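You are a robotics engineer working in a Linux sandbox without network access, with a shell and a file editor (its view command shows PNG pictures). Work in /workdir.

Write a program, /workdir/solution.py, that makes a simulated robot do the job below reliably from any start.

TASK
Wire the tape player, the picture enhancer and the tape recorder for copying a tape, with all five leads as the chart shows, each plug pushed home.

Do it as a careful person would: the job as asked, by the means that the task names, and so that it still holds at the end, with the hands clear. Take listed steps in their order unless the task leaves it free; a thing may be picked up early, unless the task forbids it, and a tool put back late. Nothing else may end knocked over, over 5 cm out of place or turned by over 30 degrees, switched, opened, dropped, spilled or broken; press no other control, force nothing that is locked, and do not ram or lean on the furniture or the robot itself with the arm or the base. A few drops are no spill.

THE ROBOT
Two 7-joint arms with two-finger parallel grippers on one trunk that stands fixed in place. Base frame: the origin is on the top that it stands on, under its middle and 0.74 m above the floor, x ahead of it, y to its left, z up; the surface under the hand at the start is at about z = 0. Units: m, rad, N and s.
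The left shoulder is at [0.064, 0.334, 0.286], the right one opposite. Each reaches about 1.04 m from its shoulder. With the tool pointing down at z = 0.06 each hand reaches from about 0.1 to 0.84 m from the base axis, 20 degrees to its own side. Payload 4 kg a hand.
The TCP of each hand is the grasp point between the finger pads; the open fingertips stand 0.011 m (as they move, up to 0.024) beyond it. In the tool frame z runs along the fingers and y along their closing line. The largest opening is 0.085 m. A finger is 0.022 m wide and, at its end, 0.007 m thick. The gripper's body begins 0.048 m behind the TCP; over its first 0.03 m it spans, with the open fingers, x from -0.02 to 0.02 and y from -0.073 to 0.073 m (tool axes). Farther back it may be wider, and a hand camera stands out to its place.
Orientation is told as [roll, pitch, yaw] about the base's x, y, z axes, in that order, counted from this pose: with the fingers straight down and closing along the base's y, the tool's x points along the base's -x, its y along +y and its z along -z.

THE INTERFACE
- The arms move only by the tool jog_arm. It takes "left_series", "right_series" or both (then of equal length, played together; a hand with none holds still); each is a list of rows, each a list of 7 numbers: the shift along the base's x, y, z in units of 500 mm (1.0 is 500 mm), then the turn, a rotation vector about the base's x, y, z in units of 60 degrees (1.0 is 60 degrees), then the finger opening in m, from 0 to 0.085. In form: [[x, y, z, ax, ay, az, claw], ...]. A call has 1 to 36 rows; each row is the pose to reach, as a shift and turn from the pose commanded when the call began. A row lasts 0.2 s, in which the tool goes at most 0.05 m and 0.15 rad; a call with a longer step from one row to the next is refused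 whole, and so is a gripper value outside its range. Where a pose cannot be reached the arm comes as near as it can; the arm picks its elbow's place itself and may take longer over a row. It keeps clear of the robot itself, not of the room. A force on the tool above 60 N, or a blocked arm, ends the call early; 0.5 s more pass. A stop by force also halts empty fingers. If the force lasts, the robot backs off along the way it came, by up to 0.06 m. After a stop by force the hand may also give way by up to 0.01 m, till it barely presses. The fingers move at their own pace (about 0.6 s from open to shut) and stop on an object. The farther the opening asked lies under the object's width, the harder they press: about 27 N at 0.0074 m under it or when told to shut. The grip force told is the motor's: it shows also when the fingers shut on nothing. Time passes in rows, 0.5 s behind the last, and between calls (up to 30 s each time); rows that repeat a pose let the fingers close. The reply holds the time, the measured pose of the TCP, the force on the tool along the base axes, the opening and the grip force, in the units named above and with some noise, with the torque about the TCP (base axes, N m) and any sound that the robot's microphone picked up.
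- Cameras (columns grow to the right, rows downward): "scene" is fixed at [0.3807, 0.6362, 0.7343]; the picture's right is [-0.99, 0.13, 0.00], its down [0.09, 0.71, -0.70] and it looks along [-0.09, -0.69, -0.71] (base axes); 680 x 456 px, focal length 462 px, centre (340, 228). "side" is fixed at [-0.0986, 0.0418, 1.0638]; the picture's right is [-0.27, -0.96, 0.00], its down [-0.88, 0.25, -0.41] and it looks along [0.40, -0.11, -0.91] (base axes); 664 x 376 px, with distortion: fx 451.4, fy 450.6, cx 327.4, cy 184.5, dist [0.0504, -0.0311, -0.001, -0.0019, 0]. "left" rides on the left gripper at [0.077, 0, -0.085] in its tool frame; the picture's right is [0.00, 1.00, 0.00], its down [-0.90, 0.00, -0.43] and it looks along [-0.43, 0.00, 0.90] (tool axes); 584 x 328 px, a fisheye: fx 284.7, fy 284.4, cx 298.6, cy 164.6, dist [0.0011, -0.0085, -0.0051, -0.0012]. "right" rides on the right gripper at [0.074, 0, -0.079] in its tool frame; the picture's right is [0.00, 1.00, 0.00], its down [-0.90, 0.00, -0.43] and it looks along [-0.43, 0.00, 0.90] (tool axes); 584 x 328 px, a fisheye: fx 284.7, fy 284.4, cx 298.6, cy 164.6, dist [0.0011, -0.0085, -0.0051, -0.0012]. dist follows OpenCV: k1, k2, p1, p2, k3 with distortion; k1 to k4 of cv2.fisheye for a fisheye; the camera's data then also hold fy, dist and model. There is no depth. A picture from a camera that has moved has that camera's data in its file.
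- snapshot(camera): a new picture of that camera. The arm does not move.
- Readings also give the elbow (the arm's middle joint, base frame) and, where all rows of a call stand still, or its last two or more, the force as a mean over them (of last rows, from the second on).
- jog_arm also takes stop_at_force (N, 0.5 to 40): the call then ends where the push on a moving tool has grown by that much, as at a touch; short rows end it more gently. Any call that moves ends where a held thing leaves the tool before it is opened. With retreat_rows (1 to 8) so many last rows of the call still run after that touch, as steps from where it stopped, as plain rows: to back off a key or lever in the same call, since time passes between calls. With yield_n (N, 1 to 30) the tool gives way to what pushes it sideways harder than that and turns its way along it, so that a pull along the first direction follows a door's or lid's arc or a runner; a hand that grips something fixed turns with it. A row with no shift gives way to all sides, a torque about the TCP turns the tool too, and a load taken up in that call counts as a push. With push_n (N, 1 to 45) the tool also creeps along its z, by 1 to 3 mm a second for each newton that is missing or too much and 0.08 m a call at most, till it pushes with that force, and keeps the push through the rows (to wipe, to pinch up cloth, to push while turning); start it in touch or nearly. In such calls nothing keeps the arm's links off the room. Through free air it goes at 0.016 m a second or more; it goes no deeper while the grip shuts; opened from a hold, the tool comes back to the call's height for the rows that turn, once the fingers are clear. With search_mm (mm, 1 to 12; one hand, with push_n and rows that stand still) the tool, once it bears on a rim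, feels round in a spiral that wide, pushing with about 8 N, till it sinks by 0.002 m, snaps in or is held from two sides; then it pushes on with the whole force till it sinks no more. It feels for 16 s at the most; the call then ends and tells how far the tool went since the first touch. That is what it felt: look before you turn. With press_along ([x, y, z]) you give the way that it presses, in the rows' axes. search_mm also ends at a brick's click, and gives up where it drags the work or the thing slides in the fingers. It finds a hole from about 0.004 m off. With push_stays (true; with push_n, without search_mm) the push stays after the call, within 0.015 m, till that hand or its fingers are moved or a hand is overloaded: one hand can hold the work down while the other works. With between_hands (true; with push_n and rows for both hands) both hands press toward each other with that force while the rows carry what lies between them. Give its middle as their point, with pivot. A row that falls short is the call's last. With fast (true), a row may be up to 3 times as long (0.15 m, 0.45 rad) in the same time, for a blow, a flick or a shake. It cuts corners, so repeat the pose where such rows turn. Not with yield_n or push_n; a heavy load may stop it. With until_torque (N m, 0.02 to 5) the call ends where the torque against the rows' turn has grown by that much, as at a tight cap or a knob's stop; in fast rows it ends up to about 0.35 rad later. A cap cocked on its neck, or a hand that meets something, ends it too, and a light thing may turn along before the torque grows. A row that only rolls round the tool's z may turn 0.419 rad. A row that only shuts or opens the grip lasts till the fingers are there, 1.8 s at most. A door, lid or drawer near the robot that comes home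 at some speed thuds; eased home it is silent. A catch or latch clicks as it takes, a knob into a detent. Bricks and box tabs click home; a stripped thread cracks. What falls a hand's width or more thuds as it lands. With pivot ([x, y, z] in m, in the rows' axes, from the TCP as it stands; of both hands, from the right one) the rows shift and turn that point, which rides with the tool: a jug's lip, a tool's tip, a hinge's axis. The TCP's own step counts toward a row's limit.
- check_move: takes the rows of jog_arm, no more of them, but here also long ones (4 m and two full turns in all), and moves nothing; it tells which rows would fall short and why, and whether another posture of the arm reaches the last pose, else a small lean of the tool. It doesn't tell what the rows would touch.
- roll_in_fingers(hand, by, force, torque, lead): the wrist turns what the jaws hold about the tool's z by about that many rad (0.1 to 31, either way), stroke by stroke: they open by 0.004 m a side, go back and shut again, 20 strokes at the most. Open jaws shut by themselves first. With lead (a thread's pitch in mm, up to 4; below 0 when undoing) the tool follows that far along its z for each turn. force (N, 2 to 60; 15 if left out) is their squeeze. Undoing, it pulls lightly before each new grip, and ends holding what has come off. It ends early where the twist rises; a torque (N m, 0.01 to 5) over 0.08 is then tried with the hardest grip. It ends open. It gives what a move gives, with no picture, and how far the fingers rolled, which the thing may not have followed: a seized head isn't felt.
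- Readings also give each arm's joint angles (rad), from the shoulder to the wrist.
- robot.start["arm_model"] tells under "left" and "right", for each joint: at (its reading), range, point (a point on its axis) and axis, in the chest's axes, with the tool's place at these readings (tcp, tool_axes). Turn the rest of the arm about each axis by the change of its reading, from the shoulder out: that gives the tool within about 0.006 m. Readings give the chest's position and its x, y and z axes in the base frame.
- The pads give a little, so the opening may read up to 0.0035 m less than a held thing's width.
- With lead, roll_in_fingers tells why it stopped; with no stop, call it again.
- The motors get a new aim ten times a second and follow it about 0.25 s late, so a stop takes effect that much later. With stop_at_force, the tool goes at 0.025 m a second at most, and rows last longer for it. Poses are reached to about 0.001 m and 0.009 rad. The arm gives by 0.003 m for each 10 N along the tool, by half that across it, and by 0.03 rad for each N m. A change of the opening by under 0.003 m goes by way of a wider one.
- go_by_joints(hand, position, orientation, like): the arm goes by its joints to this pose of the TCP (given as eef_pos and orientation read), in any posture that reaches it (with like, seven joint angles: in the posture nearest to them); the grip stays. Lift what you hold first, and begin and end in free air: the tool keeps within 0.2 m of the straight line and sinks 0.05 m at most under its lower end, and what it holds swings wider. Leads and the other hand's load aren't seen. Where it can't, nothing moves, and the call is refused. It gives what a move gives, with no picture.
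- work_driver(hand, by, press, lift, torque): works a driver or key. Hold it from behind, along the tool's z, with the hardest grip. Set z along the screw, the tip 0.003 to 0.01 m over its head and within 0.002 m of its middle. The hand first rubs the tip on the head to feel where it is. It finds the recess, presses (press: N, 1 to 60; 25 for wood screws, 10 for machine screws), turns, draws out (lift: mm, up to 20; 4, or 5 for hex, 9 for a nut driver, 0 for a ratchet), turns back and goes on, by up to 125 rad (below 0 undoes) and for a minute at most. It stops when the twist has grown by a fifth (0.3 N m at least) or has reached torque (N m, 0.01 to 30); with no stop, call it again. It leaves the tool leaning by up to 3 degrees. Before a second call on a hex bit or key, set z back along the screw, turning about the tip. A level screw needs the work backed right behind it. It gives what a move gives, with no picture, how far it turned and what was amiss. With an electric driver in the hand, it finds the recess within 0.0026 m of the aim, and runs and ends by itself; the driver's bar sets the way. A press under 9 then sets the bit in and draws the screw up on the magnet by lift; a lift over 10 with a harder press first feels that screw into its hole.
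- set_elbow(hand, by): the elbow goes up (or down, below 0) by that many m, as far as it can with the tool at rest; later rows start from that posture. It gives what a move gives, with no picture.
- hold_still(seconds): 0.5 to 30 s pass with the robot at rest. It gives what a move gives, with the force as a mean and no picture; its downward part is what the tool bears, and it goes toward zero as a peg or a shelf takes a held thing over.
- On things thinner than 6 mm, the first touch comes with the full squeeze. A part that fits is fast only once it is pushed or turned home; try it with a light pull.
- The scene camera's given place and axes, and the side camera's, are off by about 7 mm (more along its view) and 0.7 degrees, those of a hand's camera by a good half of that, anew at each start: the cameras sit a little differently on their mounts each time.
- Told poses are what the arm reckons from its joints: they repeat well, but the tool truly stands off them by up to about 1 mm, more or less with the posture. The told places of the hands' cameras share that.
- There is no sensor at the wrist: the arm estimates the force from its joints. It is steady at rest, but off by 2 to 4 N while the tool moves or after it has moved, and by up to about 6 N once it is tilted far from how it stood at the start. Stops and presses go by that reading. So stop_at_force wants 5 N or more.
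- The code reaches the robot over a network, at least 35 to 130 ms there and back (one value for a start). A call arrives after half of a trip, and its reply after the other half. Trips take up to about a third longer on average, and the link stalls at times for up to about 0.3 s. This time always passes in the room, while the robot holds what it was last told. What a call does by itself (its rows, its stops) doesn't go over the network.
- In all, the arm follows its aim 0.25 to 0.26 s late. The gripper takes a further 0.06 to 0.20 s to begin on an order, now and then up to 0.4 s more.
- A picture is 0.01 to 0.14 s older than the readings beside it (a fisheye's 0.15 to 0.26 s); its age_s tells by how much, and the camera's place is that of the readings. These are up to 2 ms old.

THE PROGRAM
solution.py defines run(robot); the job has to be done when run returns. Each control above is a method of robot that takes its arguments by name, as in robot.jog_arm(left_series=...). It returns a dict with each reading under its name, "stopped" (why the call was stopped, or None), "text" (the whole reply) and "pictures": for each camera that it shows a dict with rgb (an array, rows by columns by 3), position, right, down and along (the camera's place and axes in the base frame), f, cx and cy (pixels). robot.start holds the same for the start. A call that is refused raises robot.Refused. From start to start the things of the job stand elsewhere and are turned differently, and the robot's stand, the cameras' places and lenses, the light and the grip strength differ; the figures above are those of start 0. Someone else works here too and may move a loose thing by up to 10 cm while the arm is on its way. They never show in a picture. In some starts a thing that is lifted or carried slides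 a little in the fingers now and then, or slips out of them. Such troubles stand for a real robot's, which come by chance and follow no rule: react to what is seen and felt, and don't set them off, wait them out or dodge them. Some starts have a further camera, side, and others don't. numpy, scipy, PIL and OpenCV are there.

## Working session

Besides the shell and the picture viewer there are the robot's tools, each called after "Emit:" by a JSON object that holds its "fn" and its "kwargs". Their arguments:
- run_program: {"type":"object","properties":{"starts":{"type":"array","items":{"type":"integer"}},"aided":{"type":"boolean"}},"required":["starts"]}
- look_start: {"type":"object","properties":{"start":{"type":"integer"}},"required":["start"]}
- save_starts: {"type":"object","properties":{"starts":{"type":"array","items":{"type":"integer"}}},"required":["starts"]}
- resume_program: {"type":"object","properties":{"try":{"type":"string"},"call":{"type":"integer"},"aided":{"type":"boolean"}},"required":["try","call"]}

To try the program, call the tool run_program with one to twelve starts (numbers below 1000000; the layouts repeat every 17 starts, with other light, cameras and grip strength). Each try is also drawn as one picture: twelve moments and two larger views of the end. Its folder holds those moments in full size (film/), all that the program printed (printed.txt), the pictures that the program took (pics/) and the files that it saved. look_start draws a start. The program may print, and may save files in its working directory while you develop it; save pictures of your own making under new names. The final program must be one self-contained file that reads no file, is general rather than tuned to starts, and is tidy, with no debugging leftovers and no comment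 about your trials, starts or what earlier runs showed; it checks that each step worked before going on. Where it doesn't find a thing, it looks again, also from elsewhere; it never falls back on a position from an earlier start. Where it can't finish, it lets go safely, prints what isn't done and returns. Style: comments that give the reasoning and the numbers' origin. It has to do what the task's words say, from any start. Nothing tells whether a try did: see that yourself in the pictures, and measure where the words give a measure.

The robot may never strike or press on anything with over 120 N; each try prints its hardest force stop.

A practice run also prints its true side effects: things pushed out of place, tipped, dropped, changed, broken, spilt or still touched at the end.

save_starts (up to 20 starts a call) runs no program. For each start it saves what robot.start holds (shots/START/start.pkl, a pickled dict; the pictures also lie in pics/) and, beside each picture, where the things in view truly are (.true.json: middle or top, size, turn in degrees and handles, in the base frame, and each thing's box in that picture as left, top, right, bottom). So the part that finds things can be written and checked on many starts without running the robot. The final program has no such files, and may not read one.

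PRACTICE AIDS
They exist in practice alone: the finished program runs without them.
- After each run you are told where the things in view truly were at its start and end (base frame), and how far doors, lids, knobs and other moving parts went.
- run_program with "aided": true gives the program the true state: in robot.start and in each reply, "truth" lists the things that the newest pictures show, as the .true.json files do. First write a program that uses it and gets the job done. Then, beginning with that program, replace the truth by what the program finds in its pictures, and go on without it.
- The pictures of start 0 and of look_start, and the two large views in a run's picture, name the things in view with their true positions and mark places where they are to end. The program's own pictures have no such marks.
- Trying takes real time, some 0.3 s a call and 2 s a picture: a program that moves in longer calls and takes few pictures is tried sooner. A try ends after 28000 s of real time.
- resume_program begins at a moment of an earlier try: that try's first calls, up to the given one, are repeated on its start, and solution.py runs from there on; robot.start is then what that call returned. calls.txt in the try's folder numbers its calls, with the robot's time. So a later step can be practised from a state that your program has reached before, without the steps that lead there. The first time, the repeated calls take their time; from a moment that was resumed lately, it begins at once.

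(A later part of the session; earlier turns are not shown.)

View /workdir/runs/040_start207/film.png

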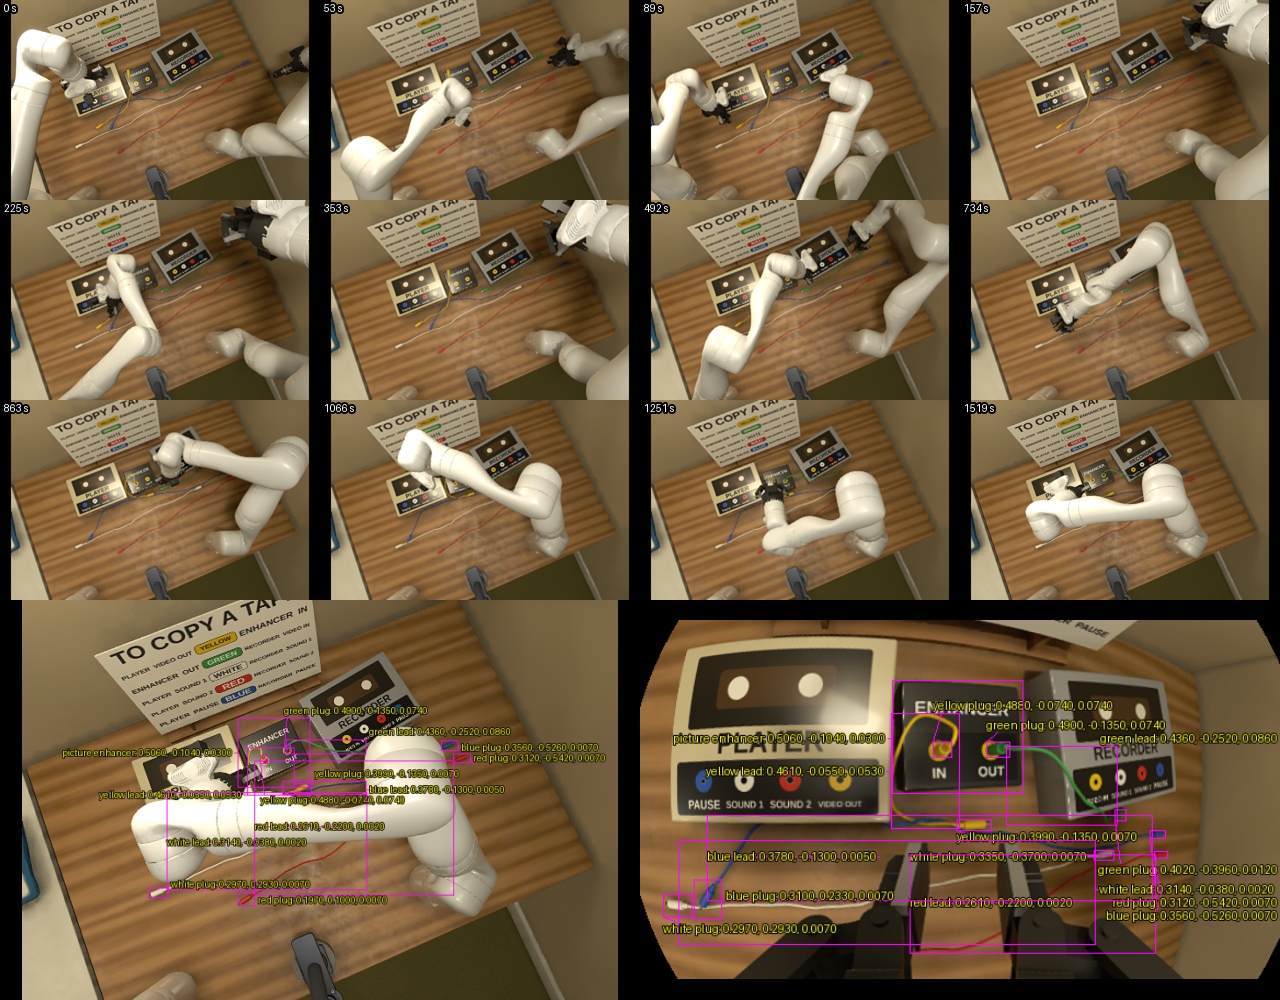

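```bash
cd /workdir && cat src/60_body.py
```

```text
# ---------------------------------------------------------------------------------------------
# Moving without touching
# ---------------------------------------------------------------------------------------------

READY_GAP = 0.024      # empty hands stay nearly shut: so they are slim and hide little
RAISE = 0.025          # of a device's front
SQUEEZE = 26           # N; the pads hold 0.6 of it each, and a device's front weighs 19 N
# What the angle left to a joint's end (rad) is worth as room to spare (m). Within 0.4 rad the arm
# begins to ease its elbow round on its own, and within 0.1 rad it swings it.
JOINT_ROOM = ((-1.0, 0.1, 0.15, 0.4), (-0.22, 0.0, 0.01, 0.025))
JOINT_WEIGHT = np.array([1.5, 2, 1.5, 1.5, 1, 1, 0.8])   # big joints swing more of the arm
PARKED = np.array([0, -0.2, 0, 0.8, 0, 1.85, 0])         # arm upright, hand 0.7 m high


class Setback(Exception):
    """A step did not work; the caller looks afresh and tries again."""


class Refusal(Setback):
    """A move was refused, by the robot or by the checks here, and nothing moved."""


def hands_for(place):
    """Both hands, the one on the place's side first."""
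    return HANDS if place[1] > 0 else HANDS[::-1]


def row(shift, swing, opening):
    """A row of jog_arm."""
    return np.r_[shift / 0.5, swing / np.radians(60), opening].tolist()


def joint_line(*corners):
    return np.concatenate([np.linspace(a, b, int(np.abs(b - a).max() / 0.04) + 2)
                           for a, b in zip(corners, corners[1:])])


class Room:
    """What the arms must keep off."""

    def __init__(self, devices, columns):
        self.devices, self.columns = devices, columns
        # The table is square to the robot and stands in a corner, with the row of devices in
        # the middle of its 1.25 m width. The chart on its stand is right behind them.
        middle = np.mean([d.place[:2] for d in devices.values()], 0)
        self.wall = middle[1] - 0.60
        self.back = middle[0] + 0.20
        self.table = np.array([[0.0, self.wall], [self.back, middle[1] + 0.60]])
        self.seated = {}    # the sockets with a plug in them, and the way that its cable leans
        self.chart = np.array([middle[0] + 0.19, middle[1], 0.0])

    def furniture(self, points):
        """Distance from the walls (a lamp hangs high on the back one), the chart and the robot's
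        own camera mast with its foot and head."""
        return np.minimum.reduce([
            points[..., 1] - self.wall,
            self.back - 0.15 * ramp(points[..., 2], 0.55, 0.75) - points[..., 0],
            box_distance(points - self.chart, (0.06, 0.25, 0.38)),
            box_distance(points - [-0.025, 0, 0], (0.10, 0.045, 0.115)),
            segment_distance(points, (-0.01, 0, 0.11), (-0.17, 0, 0.73)) - 0.025,
            norm(points - [-0.14, 0, 0.83]) - 0.10])

    def socket(self, socket):
        return self.devices[socket[0]].socket(socket[1])

    def front(self, socket):
        return -self.devices[socket[0]].frame[:3, 0]

    def support(self, points):
        """The height of the table or device top that lies under each point."""
        return np.maximum.reduce([d.size[2] * d.covers(points) for d in self.devices.values()])

    def hides(self, eye, points):
        """Whether a device stands between the eye and each point."""
        hidden = np.zeros(np.shape(points)[:-1], bool)
        for device, share in itertools.product(self.devices.values(), (0.5, 1)):
            way = (share * device.size[2] - points[..., 2]) / (eye[2] - points[..., 2])
            hidden |= (way > 0) & device.covers(points + way[..., None] * (eye - points))
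        return hidden

    def in_sight(self, eye, point):
        """Whether a plug at the point shows whole from the eye."""
        return self.work(point + np.outer(np.linspace(0.15, 1, 30), eye - point)).min() > 0.008

    def behind_seated_plug(self, eye, point, colour):
        barrel = np.outer([0.005, 0.015, 0.025], EZ)
        return any(segment_distance(self.socket(socket) + barrel, eye, point).min() < 0.009
                   for socket in CHART[colour] if socket in self.seated)

    def arches(self, points):
        """Distance from where the cables of seated plugs are likely to be, up to 0.1 m. A cable
        rises about 0.065 m over its plug before it bends down; between two plugs, a short one
        stands as an arch and a long one sags."""
        curves = [np.full((4, 3), -1.0)]   # one out of the way, as there may be no other
        for colour, pair in CHART.items():
            tails = [self.socket(s) + PLUG_LENGTH * EZ for s in pair if s in self.seated]
            for tail, way in zip(tails, (self.seated[s] for s in pair if s in self.seated)):
                top = tail + 0.085 * EZ
                curves.append([tail, top, top + 0.06 * way, tail + 0.08 * way])
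            if len(tails) == 2:
                rise = (0.17 if colour in SHORT_LEADS else 0.02) * EZ
                curves.append([tails[0], tails[0] + rise, tails[1] + rise, tails[1]])
        t = np.linspace(0, 1, 24)[:, None]
        bezier = [1, 3, 3, 1] * t ** np.arange(4) * (1 - t) ** np.arange(4)[::-1]
        cables = cKDTree((bezier @ np.array(curves)).reshape(-1, 3))
        return cables.query(points, distance_upper_bound=0.1)[0].clip(0, 0.1)

    def canopy(self, points):
        """Distance from all the room that those cables may take up, whichever way they lean."""
        distance = np.ones(np.shape(points)[:-1])
        for colour, pair in CHART.items():
            tails = [self.socket(s) + PLUG_LENGTH * EZ for s in pair if s in self.seated]
            if len(tails) == 2:
                height = 0.13 if colour in SHORT_LEADS else 0.09
                distance = np.minimum(distance, segment_distance(points, *tails) - height)
            elif tails:
                distance = np.minimum(distance, norm(points - flat(tails[0])) - 0.2)
        return distance

    def work(self, points):
        """Distance from what the hands work close to: the table, the devices, the plugs that
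        stand in them, and the columns on which the arms stand."""
        distances = [points[..., 2]] + [d.distance(points) for d in self.devices.values()]
        posts = [(foot, 0.16, 0.056) for foot in self.columns]
        posts += [(self.socket(s), PLUG_LENGTH - 0.004, BARREL_RADIUS) for s in self.seated]
        distances += [segment_distance(points, foot, foot + height * EZ) - radius
                      for foot, height, radius in posts]
        return np.minimum.reduce(distances)


class Body:
    """The robot: its readings, its cameras, and moves that are checked before they are made."""

    def __init__(self, robot):
        self.robot, self.reading = robot, robot.start
        chest = pose(robot.start["chest position"], np.eye(3))   # the trunk is fixed and upright
        self.arms = {h: Arm(robot.start["arm_model"][h], chest) for h in HANDS}
        self.cameras = {h: Camera(h) for h in HANDS}
        self.opening = {h: READY_GAP for h in HANDS}
        self.first_views = [View(robot.start["pictures"][h], self.cameras[h], self.in_view(h))
                            for h in HANDS]
        self.told_mount = {h: np.linalg.inv(self.tool(h)) @ view.told
                           for h, view in zip(HANDS, self.first_views)}
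        self.room = self.tracker = None
        self.snaps = self.pops = 0
        self.shunned = []   # (hand, posture) that have failed since a carry was last begun
        self.random = np.random.default_rng(0)

    def call(self, control, **arguments):
        try:
            reply = getattr(self.robot, control)(**arguments)
        except self.robot.Refused as refusal:
            raise Refusal(f"the robot refused: {refusal}")
        # A plug snaps as it comes home, and pops as it leaves its seat.
        heard = " ".join(re.findall(r"heard:.*", reply["text"]))
        self.snaps, self.pops = self.snaps + heard.count("snap"), self.pops + heard.count("pop")
        return reply

    def tool(self, hand):
        axes = Rotation.from_euler("xyz", self.reading[hand + "_orientation"]).as_matrix()
        return pose(self.reading[hand + "_eef_pos"], axes @ FINGERS_DOWN)

    def joints(self, hand):
        return np.array(self.reading[hand + "_joint angles"])

    def gap(self, hand):
        return self.reading[hand + "_finger_gap"]

    # Checks

    def shape(self, hand, q):
        """The whole arm as balls, the hand coarsely: centres for each posture, and radii."""
        arm = self.arms[hand]
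        points, _, tool = arm.forward(q)
        return (np.concatenate([arm.link_centres(points), carried(tool, HAND_HULL[:, :3])], 1),
                np.r_[arm.radii, HAND_HULL[:, 3]])

    def spare(self, hand, q, other=None):
        """For each posture, the room that is left beyond a safe distance from the furniture,
        from the other arm (at posture `other`) and from the arm's own column; and the same for
        the links above the hand from the table and the devices. Below 0 the posture won't do."""
        centres, radii = self.shape(hand, q)
        links, column = len(Arm.LINKS), Arm.COLUMN
        if other is None:
            other = self.joints(OTHER[hand])
        rival = self.shape(OTHER[hand], other[None])[0][0]
        moving, size = centres[:, column:], radii[column:]
        squares = (moving ** 2).sum(-1)[..., None] + (rival ** 2).sum(-1) - 2 * moving @ rival.T
        between = np.sqrt(np.abs(squares)) - size[:, None] - radii
        own = (norm(centres[:, links - 2:, None] - centres[:, None, :column + 2])
               - radii[links - 2:, None] - radii[:column + 2])
        for distances in (between, own):   # near the columns, the hand's fine shape is checked
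            distances[:, -len(HAND_HULL):, :3] += 0.03
        return np.minimum.reduce([
            (self.room.furniture(moving) - size).min(1) - 0.018,
            (self.room.work(centres[:, column:links]) - radii[column:links]).min(1) - 0.008,
            between.min((1, 2)) - 0.025, own.min((1, 2)) - 0.02,
            np.interp(self.arms[hand].slack(q), *JOINT_ROOM)])

    def headroom(self, tools):
        """How much more than a safe height hands at these poses have over the work."""
        centres = carried(tools, HAND_HULL[:, :3])
        free = np.minimum(self.room.work(centres) - 0.04, self.room.canopy(centres))
        return (free - HAND_HULL[:, 3]).min(-1)

    def aloft(self, tool):
        """The pose straight above this one that has a safe height."""
        raised = [shifted(tool, rise * EZ) for rise in np.arange(0.03, 0.28, 0.02)]
        return raised[np.argmax(np.r_[self.headroom(raised)[:-1] > 0, True])]

    def spare_aloft(self, hand, q, other=None):
        return np.minimum(self.spare(hand, q, other), self.headroom(self.arms[hand].forward(q)[2]))

    def clearance(self, tools, balls):
        """For hands at these poses, with their fine shape: the least distance from the work,
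        and how deep they reach into the arches. The fingertips may come down onto a surface,
        so they count as 4 mm higher than they are."""
        centres = carried(tools, balls[:, :3])
        centres[..., 2] += 0.004 * (balls[:, 2] > 0.005)
        return ((self.room.work(centres) - balls[:, 3]).min(-1),
                np.maximum(balls[:, 3] + 0.005 - self.room.arches(centres), 0).max(-1))

    def rehearse(self, hand, q, paths, other=None):
        """Follows each path of poses from its posture: the least room to spare on it."""
        least = np.full(len(q), np.inf)
        q, alive = q.copy(), np.arange(len(q))
        for k in range(max(map(len, paths), default=0)):
            alive = np.array([i for i in alive if k < len(paths[i]) and least[i] > -0.03], int)
            if not len(alive):
                break
            goals = np.array([paths[i][k] for i in alive])
            q[alive], left = self.arms[hand].follow(q[alive], goals, 2)
            # Where two joints line up, or the pose is out of reach, the arm falls behind.
            spare = np.minimum(self.spare(hand, q[alive], other), 0.025 - 3 * left)
            least[alive] = np.minimum(least[alive], spare)
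        return least

    # Moves

    def jog(self, hand, path, **options):
        """Plays the poses as rows. They are told from the measured pose, so that the arm's
        small standing error is taken out as well."""
        here = self.tool(hand)
        for first in range(0, len(path), 36):
            part = path[first:first + 36]
            rows = [row((p - here)[:3, 3], rotvec(p[:3, :3] @ here[:3, :3].T), self.opening[hand])
                    for p in part]
            self.reading = self.call("jog_arm", **{hand + "_series": rows}, **options)
            if self.reading["stopped"]:
                break
            here = part[-1]
        return self.reading["stopped"]

    def move(self, hand, *poses, step=0.045, **options):
        """Goes through the poses on straight lines; ends at rest, ready for a picture."""
        path = steps_through([self.tool(hand), *poses], step)
        q = self.joints(hand)[None]
        # Plans keep the safe distances; the real arm may use up a part of them.
        if self.rehearse(hand, q, [path])[0] < min(self.spare(hand, q)[0] - 0.003, -0.012):
            raise Refusal("the arm has no room for that move")
        stopped = self.jog(hand, path + path[-1:], **options)
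        if not options and (stopped or np.abs(self.tool(hand) - path[-1]).max() > 0.03):
            raise Setback(f"the {hand} arm did not get there ({stopped})")
        return stopped

    def feel(self, hand, *poses):
        """The same slowly, ready to stop at a touch."""
        self.move(hand, *poses, step=0.004, stop_at_force=9)
        if norm((self.tool(hand) - poses[-1])[:3, 3]) > 0.0035:
            raise Setback("the fingers came down on something")

    def lower(self, hand, high, low):
        """Comes down from one pose to the other, feeling its way from where the work is near."""
        way = [high] + steps_through([high, low], 0.005)
        near = self.clearance(way, hand_balls(self.opening[hand]))[0] < 0.014
        self.move(hand, high, way[near.argmax()] if near.any() else low, step=0.025)
        if near.any():
            self.feel(hand, low)

    def rise(self, hand):
        """Lifts a hand that is under a safe height up to it, or as far as the arm has room."""
        here = self.tool(hand)
        if self.headroom(here) < -0.005:
            for goal in blend(here, self.aloft(here), (1, 0.6, 0.3)):
                with contextlib.suppress(Refusal):
                    self.move(hand, goal, step=0.02)
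                    return

    def squeeze(self, shifts, spins):
        """Both hands press on what is between them while they go through these rows."""
        series = {hand + "_series": [row(shift, spin * EZ, 0.0)
                                     for shift, spin in zip(shifts[hand], spins)] for hand in HANDS}
        self.reading = self.call("jog_arm", **series, between_hands=True, push_n=SQUEEZE)

    def heave(self, motion):
        """Raises what is between the hands, takes it through the motion and sets it down;
        briskly, since it creeps down between the pads by 3 mm a second."""
        self.squeeze(dict.fromkeys(HANDS, np.zeros((6, 3))), np.zeros(6))
        rows = np.arange(1, 18)
        up, on = ramp(rows, 0, 3) - ramp(rows, 12, 17), ramp(rows, 3, 11)
        shifts = {}
        for hand in HANDS:
            # An arm gives by 0.7 mm for each newton: for the 7 N that slide the back feet, and
            # from what it bears now to its 10 N share. Both have to rise alike, or one slips.
            give = 0.0007 * np.clip(self.reading[hand + "_wrist_force"][2] + 10, 5, 25)
            here = self.tool(hand)[:3, 3]
            shifts[hand] = (np.outer(up, (RAISE + give) * EZ)
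                            + np.outer(on, outward(motion, here) - here + 0.005 * EX))
        self.squeeze(shifts, on * heading(motion[:3, 0]))

    def grip(self, hand, opening):
        self.opening[hand] = opening
        self.jog(hand, [self.tool(hand)] * 2)

    def clear_way(self, hand, line):
        """Whether the arm stays in free air on this close-set line of postures. An end that is
        itself near to something may be left or reached, no more."""
        spare = self.spare_aloft(hand, line)
        gone = np.r_[0, np.cumsum(np.abs(np.diff(line, axis=0)).max(1))]
        allowed = np.minimum(min(0, spare[0]) * ramp(gone, 0.64, 0.32),
                             min(0, spare[-1]) * ramp(gone[-1] - gone, 0.64, 0.32))
        return (spare >= allowed - 0.003).all()

    def route(self, hand, goals):
        """Postures that lead on clear straight lines of the joints to one of the goals, the
        earlier the better."""
        arm, first = self.arms[hand], self.joints(hand)

        def clear(*corners):
            return self.clear_way(hand, joint_line(first, *corners))

        def raised(q):
            return arm.follow(q[None], shifted(arm.forward(q[None])[2][0], 0.12 * EZ), 4)[0][0]

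        for goal in goals:
            if clear(goal):
                return [goal]
        for goal in goals:
            a, b = raised(first), raised(goal)
            for vias in ([a], [b], [a, b]):
                if clear(*vias, goal):
                    return vias + [goal]
        for goal in goals[:3]:
            a, b = raised(first), raised(goal)
            vias = (a + (b - a) * self.random.uniform(0.2, 0.8, (1500, 1))
                    + self.random.normal(size=(1500, 7)) * self.random.uniform(0.1, 0.8, (1500, 1)))
            vias = vias[self.spare_aloft(hand, vias) > 0.01]
            effort = norm((vias - a) * JOINT_WEIGHT) + norm((vias - b) * JOINT_WEIGHT)
            for via in vias[np.argsort(effort)[:600:3]]:
                for corners in ([via], [a, via, b]):
                    if clear(*corners, goal):
                        return corners + [goal]
        return None

    def reach(self, hand, *goals):
        """Goes to one of these postures; the other arm makes way if it has to."""
        free = [goal for goal in goals if self.spare(hand, goal[None])[0] > -0.002]
        route = self.route(hand, free)
        if route and len(route) == 1:
            # The robot's own planner keeps wider of the other arm, and may refuse.
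            with contextlib.suppress(Refusal):
                return self.travel(hand, route)
        self.make_way(hand)
        route = self.route(hand, goals)
        if route is None:
            raise Setback(f"no clear way for the {hand} arm")
        self.travel(hand, route)

    def travel(self, hand, route):
        """Takes the empty hand along a route. Rows are twice as fast as go_by_joints, but leave
        the elbow to the arm: they serve for as long as it goes a clear way, as foreseen."""
        arm = self.arms[hand]
        goal, line = route[-1], joint_line(self.joints(hand), *route)
        tools = arm.forward(line)[2]
        swings = norm(rotvec(tools[1:, :3, :3] @ tools[:-1, :3, :3].transpose(0, 2, 1)))
        shifts, turns = norm(np.diff(tools[:, :3, 3], axis=0)), np.abs(np.diff(line, axis=0)).max(1)
        rows = np.r_[0, np.maximum.reduce([shifts / 0.046, swings / 0.135, turns / 0.18]).cumsum()]
        marks = np.linspace(0, rows[-1], int(rows[-1]) + 2)[1:]
        path = list(arm.forward(np.array([np.interp(marks, rows, joint) for joint in line.T]).T)[2])
        foreseen = [self.joints(hand)]
        for tool in path:
            foreseen.append(arm.follow(foreseen[-1][None], tool, 3)[0][0])
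        smooth = np.abs(np.diff(foreseen, axis=0)).max() < 0.3
        if smooth and self.clear_way(hand, joint_line(*foreseen, goal)):
            for part in np.array_split(np.arange(len(path)), len(path) // 20 + 1):
                if self.jog(hand, steps_through([self.tool(hand)] + [path[i] for i in part])):
                    raise Setback(f"the {hand} arm was stopped ({self.reading['stopped']})")
                if np.abs(self.joints(hand) - foreseen[part[-1] + 1]).max() > 0.2:
                    break
            if (np.abs(self.joints(hand) - goal).max() < 0.6
                    and np.abs(self.tool(hand) - path[-1]).max() < 0.03):
                return
            route = self.route(hand, [goal])
        self.go_by_joints(hand, route)

    def go_by_joints(self, hand, route):
        while route:
            line = np.linspace(self.joints(hand), route[0], 13)
            tools = self.arms[hand].forward(line)[2]
            way = tools[:, :3, 3]
            # Beyond its bounds the robot would take a way of its own, unchecked here.
            if (segment_distance(way, way[0], way[-1]).max() > 0.12
                    or way[:, 2].min() < min(way[0, 2], way[-1, 2]) - 0.035):
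                route.insert(0, line[6])
                continue
            target = route.pop(0)
            angles = Rotation.from_matrix(tools[-1, :3, :3] @ FINGERS_DOWN).as_euler("xyz")
            self.reading = self.call("go_by_joints", hand=hand, position=way[-1].tolist(),
                                     orientation=angles.tolist(), like=target.tolist())
            if self.reading["stopped"] or np.abs(self.joints(hand) - target).max() > 0.4:
                raise Setback(f"the {hand} arm did not get there ({self.reading['stopped']})")

    def in_view(self, hand):
        """The parts of the robot that may stand before this hand's camera, as balls."""
        fingers = hand_balls(self.gap(hand))
        own, radii = self.shape(hand, self.joints(hand)[None])
        other, _ = self.shape(OTHER[hand], self.joints(OTHER[hand])[None])
        return np.r_[np.c_[outward(self.tool(hand), fingers[:, :3]), fingers[:, 3]],
                     np.c_[own[0], radii][:len(Arm.LINKS)], np.c_[other[0], radii]]

    def view(self, hand):
        picture = self.call("snapshot", camera=hand)["pictures"][hand]
        view = View(picture, self.cameras[hand], self.in_view(hand))
        if self.tracker:
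            self.tracker.learn(view)
        return view

    def mount(self, hand):
        """The hand camera's pose in tool axes."""
        return self.told_mount[hand] @ self.cameras[hand].correction

    def park(self, hand):
        """Draws the arm up over its own column, out of everything's way; tells whether it could."""
        now = self.joints(hand)
        goal = np.r_[PARKED[:6], np.clip(now[6], -2, 2)]
        off = self.tool(hand) - self.arms[hand].forward(goal[None])[2][0]
        if np.abs(now - goal)[:6].max() < 0.1 or np.abs(off[:3, 2:]).max() < 0.03:
            return True
        route = self.route(hand, [goal])
        if route:
            with contextlib.suppress(Refusal):
                self.travel(hand, route)
                return True
        return False

    def make_way(self, hand):
        """Parks the other arm; this one first, if it stands in the way of that."""
        if not self.park(OTHER[hand]):
            self.park(hand)
            self.park(OTHER[hand])

    def look_at(self, hand, target, eyes, tops=compass(12)):
        """A picture of the target from one of the places `eyes`, the one that is nearest for
        the arm; None if it reaches none. `tops` are the ways that the picture's top may point."""
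        goals, arm, now = [], self.arms[hand], self.joints(hand)
        for eye, top in itertools.product(eyes, tops):
            along = unit(target - eye)
            right = unit(np.cross(along, top))
            # The fingers hide the picture's foot, so the target is put above its middle.
            axes = np.c_[right, np.cross(along, right), along] @ turn(-0.17 * EX)
            goals.append(pose(eye, axes) @ np.linalg.inv(self.mount(hand)))
        goals = np.reshape(goals, (-1, 4, 4))
        goals = goals[self.headroom(goals) > 0.003]
        if not len(goals):
            return None
        q, left = arm.follow(np.tile(now, (len(goals), 1)), goals, 14)
        q = q[(left < 1e-3) & (self.spare(hand, q, PARKED) > 0.01)]
        if len(q) < 3:
            q = np.r_[q, arm.postures(goals)[1]]
            q = q[self.spare(hand, q, PARKED) > 0.005]
        if not len(q):
            return None
        self.reach(hand, *q[np.argsort(norm((q - now) * JOINT_WEIGHT))[:6]])
        self.jog(hand, [self.tool(hand)])   # a picture is up to 0.26 s old
        return self.view(hand)
```

```bash
cd /workdir && cat exp/dev.py exp/lim.py; ls exp; ls runs/040_start207/film; awk '{print $3,$4,$5,$6,$7,$8,$9,$10}' runs/040_start207/calls.txt | sort | uniq -c | sort -rn | head; ls runs/040_start207/pics | head -40; cat rp.py
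```

```text
# ======================= development harness (not part of the program) =======================
import pickle, time, traceback, builtins
np.set_printoptions(precision=4,suppress=True,linewidth=170)
LOG=None; SPY=None
def print(*a):
    builtins.print(*a,file=LOG,flush=True)
class Spy:
    def __init__(s,robot):
        s.r=robot; s.Refused=robot.Refused; s.start=dict(robot.start); s.n=0; s.last=s.start; s.f=open('log.pkl','wb'); s.verbose=False; s.tag=''; s.truth=[]; s.t0=time.time()
        pickle.dump(('start',0,{},s.start),s.f)
    def note(s,kind,**kw): pickle.dump(('note',s.n,kind,kw),s.f); s.f.flush()
    def __getattr__(s,name):
        def call(**kw):
            if time.time()-s.t0>LIMIT: raise TimeoutError()
            try: r=getattr(s.r,name)(**kw)
            except s.Refused: print(' REFUSED',name,{k:np.round(v,3) if isinstance(v,list) else v for k,v in kw.items()} if name!='jog_arm' else '',s.last['left_joint angles'],s.last['right_joint angles']); raise
            s.n+=1
            if name=='snapshot':
                r['tag']=s.tag; s.truth=r.get('truth',[]); r['seated']=dict(s.job.room.seated) if s.job.room else {}
            elif name!='check_move':
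                s.last=r
                h=kw.get('hand') or ('left' if 'left_series' in kw else 'right')
                extra=[l for l in r['text'].split('\n') if not any(k in l for k in ('chest','allow a turn','time:','left_','right_','so far'))]
                extra=[re.sub(r'stopped in row (\d+) .*the force on the tool changed by as much as was asked.*',r'TOUCH r\1',l) for l in extra]
                print('   ' if extra else '      ','#%d %.1f'%(s.n,r['time']),s.tag,name[:3],h,r[h+'_eef_pos'],'F',r.get(h+'_mean force',r[h+'_wrist_force']),'gap',r[h+'_finger_gap'],*extra)
            pickle.dump((name,s.n,kw,r if name=='snapshot' else {k:v for k,v in r.items() if k!='pictures'}),s.f); s.f.flush()
            return r
        return call
def desc(c): return 'none' if c is None else '%s roll %d lean %d skew %d rev %d st %.3f side %d to %s cost %.2f'%(c.hand,round(np.degrees(c.grasp.kind[1])),round(np.degrees(c.grasp.kind[2])),round(np.degrees(c.grasp.kind[3])),c.grasp.kind[4],c.grasp.station,round(np.degrees(heading(c.end[:3,2]+c.end[:3,0]))),c.end[:3,3].round(3),c.cost)
def hook(cls,name,before=None,after=None):
    old=getattr(cls,name)
    def new(self,*a,**k):
        tag=SPY.tag; SPY.tag=name
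        try:
            if before: before(self,*a,**k)
            r=old(self,*a,**k)
            if after: after(self,r,*a,**k)
            return r
        finally: SPY.tag=tag
    setattr(cls,name,new)
def found(job,r,socket):
    p=r[0]; T=[t for t in SPY.truth if t['name']==p.colour+' plug']; t=min(T,key=lambda t:norm(t['centre']-p.centre),default=None)
    print(' PLUG #%d'%SPY.n,p.centre,'head %d tilt %d match %.2f'%(np.degrees(heading(p.axis)),np.degrees(np.arcsin(p.axis[2])),p.match),*(['err',((p.centre-t['centre'])*1000).round(1),'yaw',t['yaw'],'tilt',t.get('tilt')] if t else []))
    SPY.note('plug',socket=socket,plug=vars(p),seated=dict(job.room.seated),tries=job.tries[socket])
for n in ('survey','close_views','review','get_ready','take','push_home','lay_back'): hook(Job,n)
hook(Job,'close_views',lambda j,g:(print('  guess #%d'%SPY.n,g.colour,g.centre,'head %d match %.2f'%(np.degrees(heading(g.axis)),g.match)),SPY.note('guess',plug=dict(vars(g)))))
hook(Job,'find_plug',None,found)
hook(Job,'advance',lambda j,s:print('== #%d t%.0f'%(SPY.n,SPY.last['time']),LEAD_OF[s],s,j.tries[s]))
hook(Job,'carry_out',lambda j,c,p,s=None:print(' SEAT' if s else ' SHIFT',desc(c)))
hook(Job,'review',lambda j:print(' REVIEW #%d'%SPY.n,min(j.unsure)[0]),lambda j,r:print('  seated',len(j.room.seated),'snaps',j.body.snaps,'pops',j.body.pops))
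hook(Job,'unpin',lambda j,s:print(' UNPIN #%d'%SPY.n,s))
for n in ('heave','shove'): hook(Job,n,lambda j,d,g,n=n:print(' %s #%d'%(n.upper(),SPY.n),d.name,d.place,getattr(place_behind(j.room,d,j.first_places[d.name],g,n=='heave'),'place',None)),lambda j,r,d,g:print('  now',r,j.room.devices[d.name].place))
hook(Job,'put_back',lambda j,d:print(' DRAGGED #%d'%SPY.n,d.name,j.left_at[d.name].place,d.place))
hook(Planner,'shoving',None,lambda p,c,d,s,u:print('  shoving',s,u,c and (c.hand,np.degrees(c.grasp.kind),c.cost)))
hook(Job,'follow_cable',None,lambda j,r,c,s:(print('  cable',len(s),len(r[0]),r[0][-1]),SPY.note('cable',cable=r[0],seated=dict(j.room.seated))))
hook(Job,'swing_out',lambda j,s:print(' FOLLOW #%d'%SPY.n,s))
hook(Job,'press',lambda j,s:print(' PRESS #%d'%SPY.n,s))
hook(Job,'look_around',lambda j:setattr(SPY,'job',j))
real_run=run
def run(robot):
    global LOG,SPY
    LOG=open('log.txt','w'); SPY=Spy(robot)
    try: real_run(SPY)
    except Exception: print(traceback.format_exc()); builtins.print(traceback.format_exc().strip().split('\n')[-1])
    builtins.print('seated',len(SPY.job.room.seated),'tries',list(SPY.job.tries.values()),'wall %.0f'%(time.time()-SPY.t0))
LIMIT=3600
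base.py
dev.py
e1.py
e2.py
e3.py
e4.py
e5.py
e6.py
e7.py
e8.py
first.py
lim.py
r1.py
r2.py
r3.py
00_0s.png
01_53s.png
02_89s.png
03_157s.png
04_225s.png
05_353s.png
06_492s.png
07_734s.png
08_863s.png
09_1066s.png
10_1251s.png
11_1519s.png
    528 s jog_arm      
    155 s snapshot      
     62 s go_by_joints      
000_left.json
000_left.png
000_right.json
000_right.png
000_scene.json
000_scene.png
000_side.json
000_side.png
006_right.json
006_right.png
011_right.json
011_right.png
015_left.json
015_left.png
019_left.json
019_left.png
022_right.json
022_right.png
030_left.json
030_left.png
033_left.json
033_left.png
037_left.json
037_left.png
040_left.json
040_left.png
044_left.json
044_left.png
051_right.json
051_right.png
055_right.json
055_right.png
059_right.json
059_right.png
062_right.json
062_right.png
066_left.json
066_left.png
069_left.json
069_left.png
from lib import *
def at(run,n0):
    """the planner as it stood at the plug note n0"""
    V=[]
    for n,b,v,r in replay(run,upto=n0):
        if isinstance(v,View): V=V[-1:]+[v]
        elif v=='plug' and n==n0:
            p=Plug(**r['plug']); b.room.seated=r['seated']
            return b,Planner(b,p,trace_cable(V,p.colour,p.tail,b.room),Ground(V,p,b.room),0),r['socket'],V
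def parts(b,hand,q,other):
    c,r=b.shape(hand,q); L,C=len(Arm.LINKS),Arm.COLUMN; rv,_=b.shape(OTHER[hand],other[None])
    bt=norm(c[:,C:,None]-rv[0])-r[C:,None]-r; own=norm(c[:,L-2:,None]-c[:,None,:C+2])-r[L-2:,None]-r[:C+2]
    for d in (bt,own): d[:,-len(HAND_HULL):,:3]+=.03
    return dict(furn=(b.room.furniture(c[:,C:])-r[C:]).min()-.018,work=(b.room.work(c[:,C:L])-r[C:L]).min()-.008,other=bt.min()-.025,own=own.min()-.02,slack=.2*(b.arms[hand].slack(q).min()-.1),head=b.headroom(b.arms[hand].forward(q)[2]).min())
def fmt(d): return {k:round(float(v),3) for k,v in d.items()}
def reading(run,n0): return [r for name,n,kw,r in load(run) if n==n0 and name not in('note','snapshot')][0]
```

Emit:
{"fn": "look_start", "kwargs": {"start": 207}}

```text
time: 0.0
left_eef_pos: [0.4553, 0.0605, 0.3703]
left_orientation: [0.002, 0.002, 0.0]
left_wrist_force: [0.0, 0.0, 0.0]
left_ft_torque: [0.0, 0.0, 0.0]
left_finger_gap: 0.0853
left_grip_force: 0.0
left_joint angles: [0.475, 0.414, -0.204, 1.141, 0.082, 1.597, 2.482]
left_elbow: [0.212, 0.258, 0.6719]
right_eef_pos: [0.227, -0.6381, 0.303]
right_orientation: [0.0, 0.0, 0.002]
right_wrist_force: [0.0, 0.0, 0.0]
right_ft_torque: [0.0, 0.0, 0.0]
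right_finger_gap: 0.0853
right_grip_force: 0.0
right_joint angles: [-0.873, 0.113, 0.232, 1.756, -0.028, 1.276, -2.028]
right_elbow: [0.087, -0.371, 0.7041]
chest position: [-0.0001, 0.0001, 0.2859]
chest axes: [[1.0, 0.0004, 0.0], [-0.0004, 1.0, 0.0], [0.0, 0.0, 1.0]]
pictures: runs/041_start207/pics/000_scene.png, runs/041_start207/pics/000_right.png, runs/041_start207/pics/000_left.png, runs/041_start207/pics/000_side.png
```

```bash
cd /workdir && sed -n 80,130p runs/040_start207/calls.txt | tr '\n' ';'; python3 -c "
from PIL import Image
ims=[Image.open('runs/041_start207/pics/000_%s.png'%c) for c in ('scene','side','left','right')]
W=Image.new('RGB',(1400,820))
for im,p in zip(ims,[(0,0),(700,0),(0,470),(700,470)]): W.paste(im,p)
W.save('tmp/a.png')"; cat src/20_arm.py | head -90; ls runs | grep -E 'start(3|20|37|54|71|88|105|122)$'
```

```text
80 141.9 s jog_arm;81 144.7 s jog_arm;82 146.2 s jog_arm;83 146.3 s snapshot;84 147.7 s jog_arm;85 148.7 s jog_arm;86 149.7 s jog_arm;87 153.6 s jog_arm;88 157.4 s jog_arm;89 160.9 s go_by_joints;90 165.5 s jog_arm;91 166.3 s jog_arm;92 166.4 s snapshot;93 168.9 s jog_arm;94 169.7 s jog_arm;95 169.8 s snapshot;96 174.4 s jog_arm;97 178.2 s jog_arm;98 181.7 s jog_arm;99 185.7 s go_by_joints;100 187.2 s jog_arm;101 187.3 s snapshot;102 189.2 s jog_arm;103 190.7 s jog_arm;104 192.5 s jog_arm;105 195.3 s go_by_joints;106 197.7 s go_by_joints;107 200.0 s go_by_joints;108 203.8 s jog_arm;109 204.7 s jog_arm;110 204.8 s snapshot;111 207.4 s jog_arm;112 208.2 s jog_arm;113 208.3 s snapshot;114 213.0 s jog_arm;115 217.1 s jog_arm;116 218.6 s jog_arm;117 218.7 s snapshot;118 219.9 s jog_arm;119 221.5 s jog_arm;120 222.5 s jog_arm;121 224.9 s jog_arm;122 225.7 s jog_arm;123 225.8 s snapshot;124 228.7 s jog_arm;125 229.5 s jog_arm;126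 229.6 s snapshot;127 234.1 s jog_arm;128 235.6 s jog_arm;129 235.7 s snapshot;130 238.0 s jog_arm;

# ---------------------------------------------------------------------------------------------
# The robot's shape and kinematics
# ---------------------------------------------------------------------------------------------

PAD_END = 0.0238       # how far the nearly shut fingertips stand beyond the TCP
PAD_HALF = 0.011       # half a finger's width
WRIST = (0, 0, -0.30)  # the wrist joint, in tool axes


@functools.cache
def hand_balls(gap):
    """The nearly shut hand as balls (x, y, z, radius) in tool axes, after its outline."""
    balls = []
    for sx, sy in itertools.product((-1, 1), (-1, 1)):
        balls += [(sx * x, sy * y, z, r) for x, y, z, r in (
            (0.0080, gap / 2 + 0.0035, 0.0205, 0.0037),        # fingertip
            (0.0060, gap / 2 + 0.0060, 0.0110, 0.0065),        # finger
            (0.0060, gap / 2 + 0.0060, -0.0020, 0.0068),
            (0.0080, gap / 2 + 0.0080, -0.0200, 0.0100),       # its two hinges
            (0.0050, gap / 2 + 0.0230, -0.0250, 0.0100),
            (0.0080, gap / 2 + 0.0060, -0.0400, 0.0120),       # inner link
            (0.0030, gap / 4 + 0.0350, -0.0470, 0.0130),       # outer link
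            (0.0030, gap / 6 + 0.0490, -0.0680, 0.0140))]      # knuckle
    for sy in (-1, 1):
        balls += [(0.0, sy * (gap / 2 + 0.0035), 0.0203, 0.0037),   # middle of the fingertip
                  (0.0, sy * 0.022, -0.072, 0.024),            # palm
                  (-0.042, sy * 0.010, -0.094, 0.016),         # box on the back of the hand
                  (-0.042, sy * 0.010, -0.110, 0.016),
                  (0.063, sy * 0.030, -0.153, 0.022)]          # housing on the wrist
    balls += [(0.063, 0.0, -0.153, 0.022), (0.080, 0.0, -0.097, 0.026)]   # ... and the camera
    balls += [(0.0, 0.0, z, 0.041) for z in (-0.115, -0.15, -0.185, -0.22)]
    return np.array(balls)


# The same, coarsely, for keeping well away from things.
HAND_HULL = np.array([(0, 0, -0.21, 0.043), (0, 0, -0.16, 0.043), (-0.008, 0, -0.11, 0.05),
                      (0.058, 0.022, -0.153, 0.03), (0.058, -0.022, -0.153, 0.03),
                      (0.08, 0, -0.097, 0.027), (0, 0.04, -0.06, 0.035), (0, -0.04, -0.06, 0.035),
                      (0, 0, -0.005, 0.03)])


class Arm:
    """One arm's kinematics, for many postures at a time."""

    # The links as balls: (joints before it, between which joints, share of the way, radius).
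    LINKS = ([(1, 0, 1, s, 0.052) for s in (-0.9, -0.45, 0.0, 0.45)] + [(1, 0, 1, 1.0, 0.072)]
             + [(2, 1, 3, s, 0.058) for s in (0.2, 0.35, 0.5, 0.65, 0.8)] + [(3, 1, 3, 1.0, 0.072)]
             + [(4, 3, 5, s, 0.052) for s in (0.25, 0.45, 0.65, 0.82)] + [(5, 3, 5, 1.0, 0.058)]
             + [(6, 5, 6, 0.3, 0.045)])
    COLUMN = 5   # so many of these balls make up the column that carries the shoulder

    def __init__(self, model, chest):
        self.at = np.array(model["at"])
        self.low, self.high = np.array(model["range"]).T
        self.points = outward(chest, model["point"])
        self.axes = unit(np.array(model["axis"]) @ chest[:3, :3].T)
        self.tool = chest @ pose(model["tcp"], turn(rotvec(np.array(model["tool_axes"]).T)))
        self.skew = np.array([np.cross(np.eye(3), a) for a in self.axes])
        self.radii = np.array([link[4] for link in self.LINKS])

    def forward(self, q):
        """For postures q (n x 7): a point on each joint's axis, the axes and the tool's pose."""
        n = len(q)
        axes, origin = np.tile(np.eye(3), (n, 1, 1)), np.zeros((n, 3))
        points, directions = np.empty((n, 7, 3)), np.empty((n, 7, 3))
        for i in range(7):
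            points[:, i], directions[:, i] = axes @ self.points[i] + origin, axes @ self.axes[i]
            angle, k = (q[:, i] - self.at[i])[:, None, None], self.skew[i]
            axes = axes @ (np.eye(3) + np.sin(angle) * k + (1 - np.cos(angle)) * (k @ k))
            origin = points[:, i] - axes @ self.points[i]
        tool = np.tile(np.eye(4), (n, 1, 1))
        tool[:, :3, :3], tool[:, :3, 3] = axes @ self.tool[:3, :3], axes @ self.tool[:3, 3] + origin
        return points, directions, tool

    def follow(self, q, goal, rounds):
        """Goes toward the goal poses with the least joint motion, as the real arm does.
        Gives the postures and what is left to go."""
        goal = np.broadcast_to(goal, (len(q), 4, 4))
        for done in range(rounds + 1):
            points, directions, tool = self.forward(q)
            swing = 0.5 * np.cross(tool[:, :3, :3], goal[:, :3, :3], axis=1).sum(2)
            error = np.concatenate([goal[:, :3, 3] - tool[:, :3, 3], 0.3 * swing], 1)
            if done == rounds:
                return q, np.abs(tool - goal).max((1, 2))
            jac = np.concatenate([np.cross(directions, tool[:, None, :3, 3] - points),
                                  0.3 * directions], 2)
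            gram = jac.transpose(0, 2, 1) @ jac + 1e-5 * np.eye(6)
            step = (jac @ np.linalg.solve(gram, error[..., None]))[..., 0]
009_start3
011_start3
012_start3
016_start20
016_start37
018_start20
019_start20
019_start3
019_start37
037_start54
038_start54
039_start122
```

View /workdir/tmp/a.png

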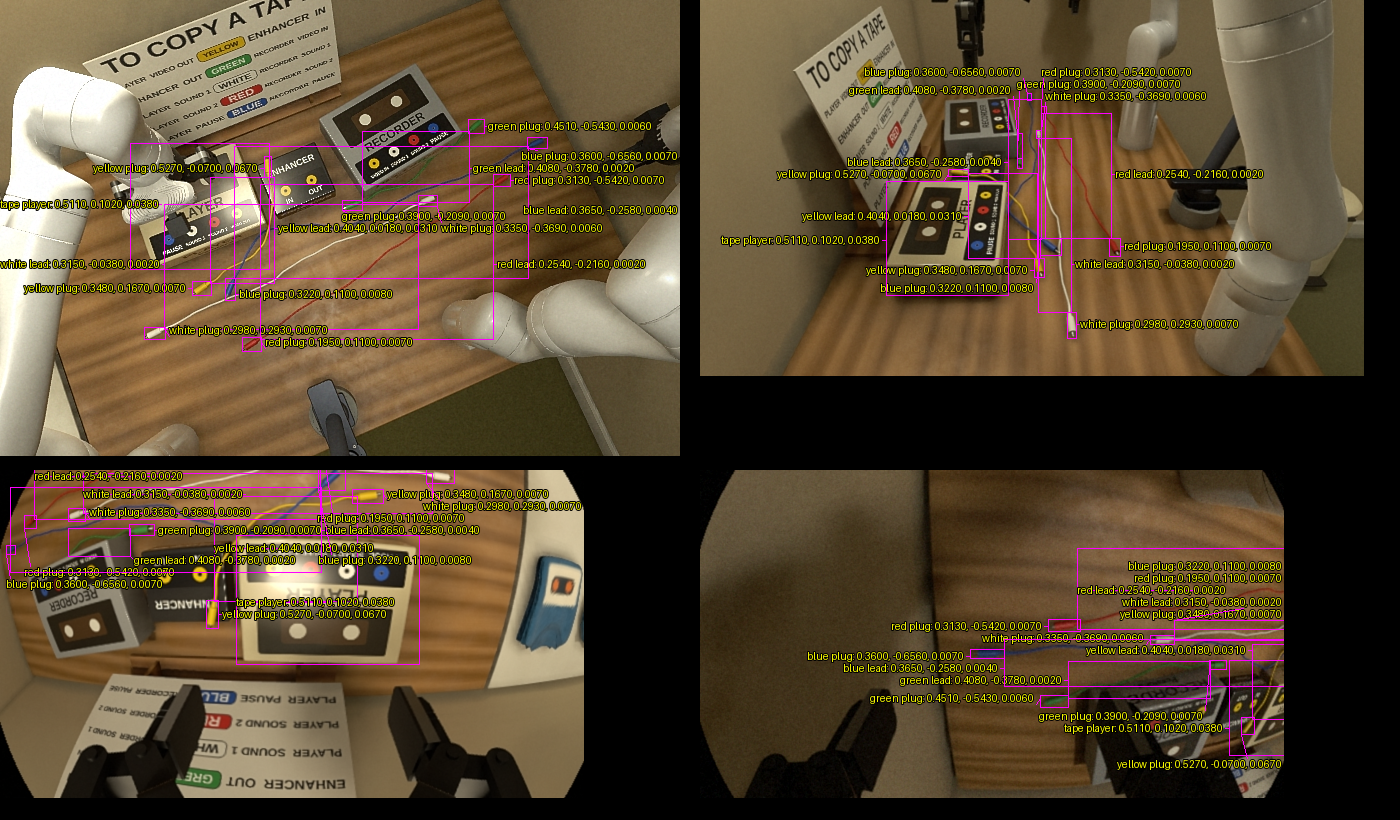

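Emit:
{"fn": "save_starts", "kwargs": {"starts": [207]}}

```text
shots/207: start.pkl, pics/000_scene.true.json, pics/000_right.true.json, pics/000_left.true.json, pics/000_side.true.json
```

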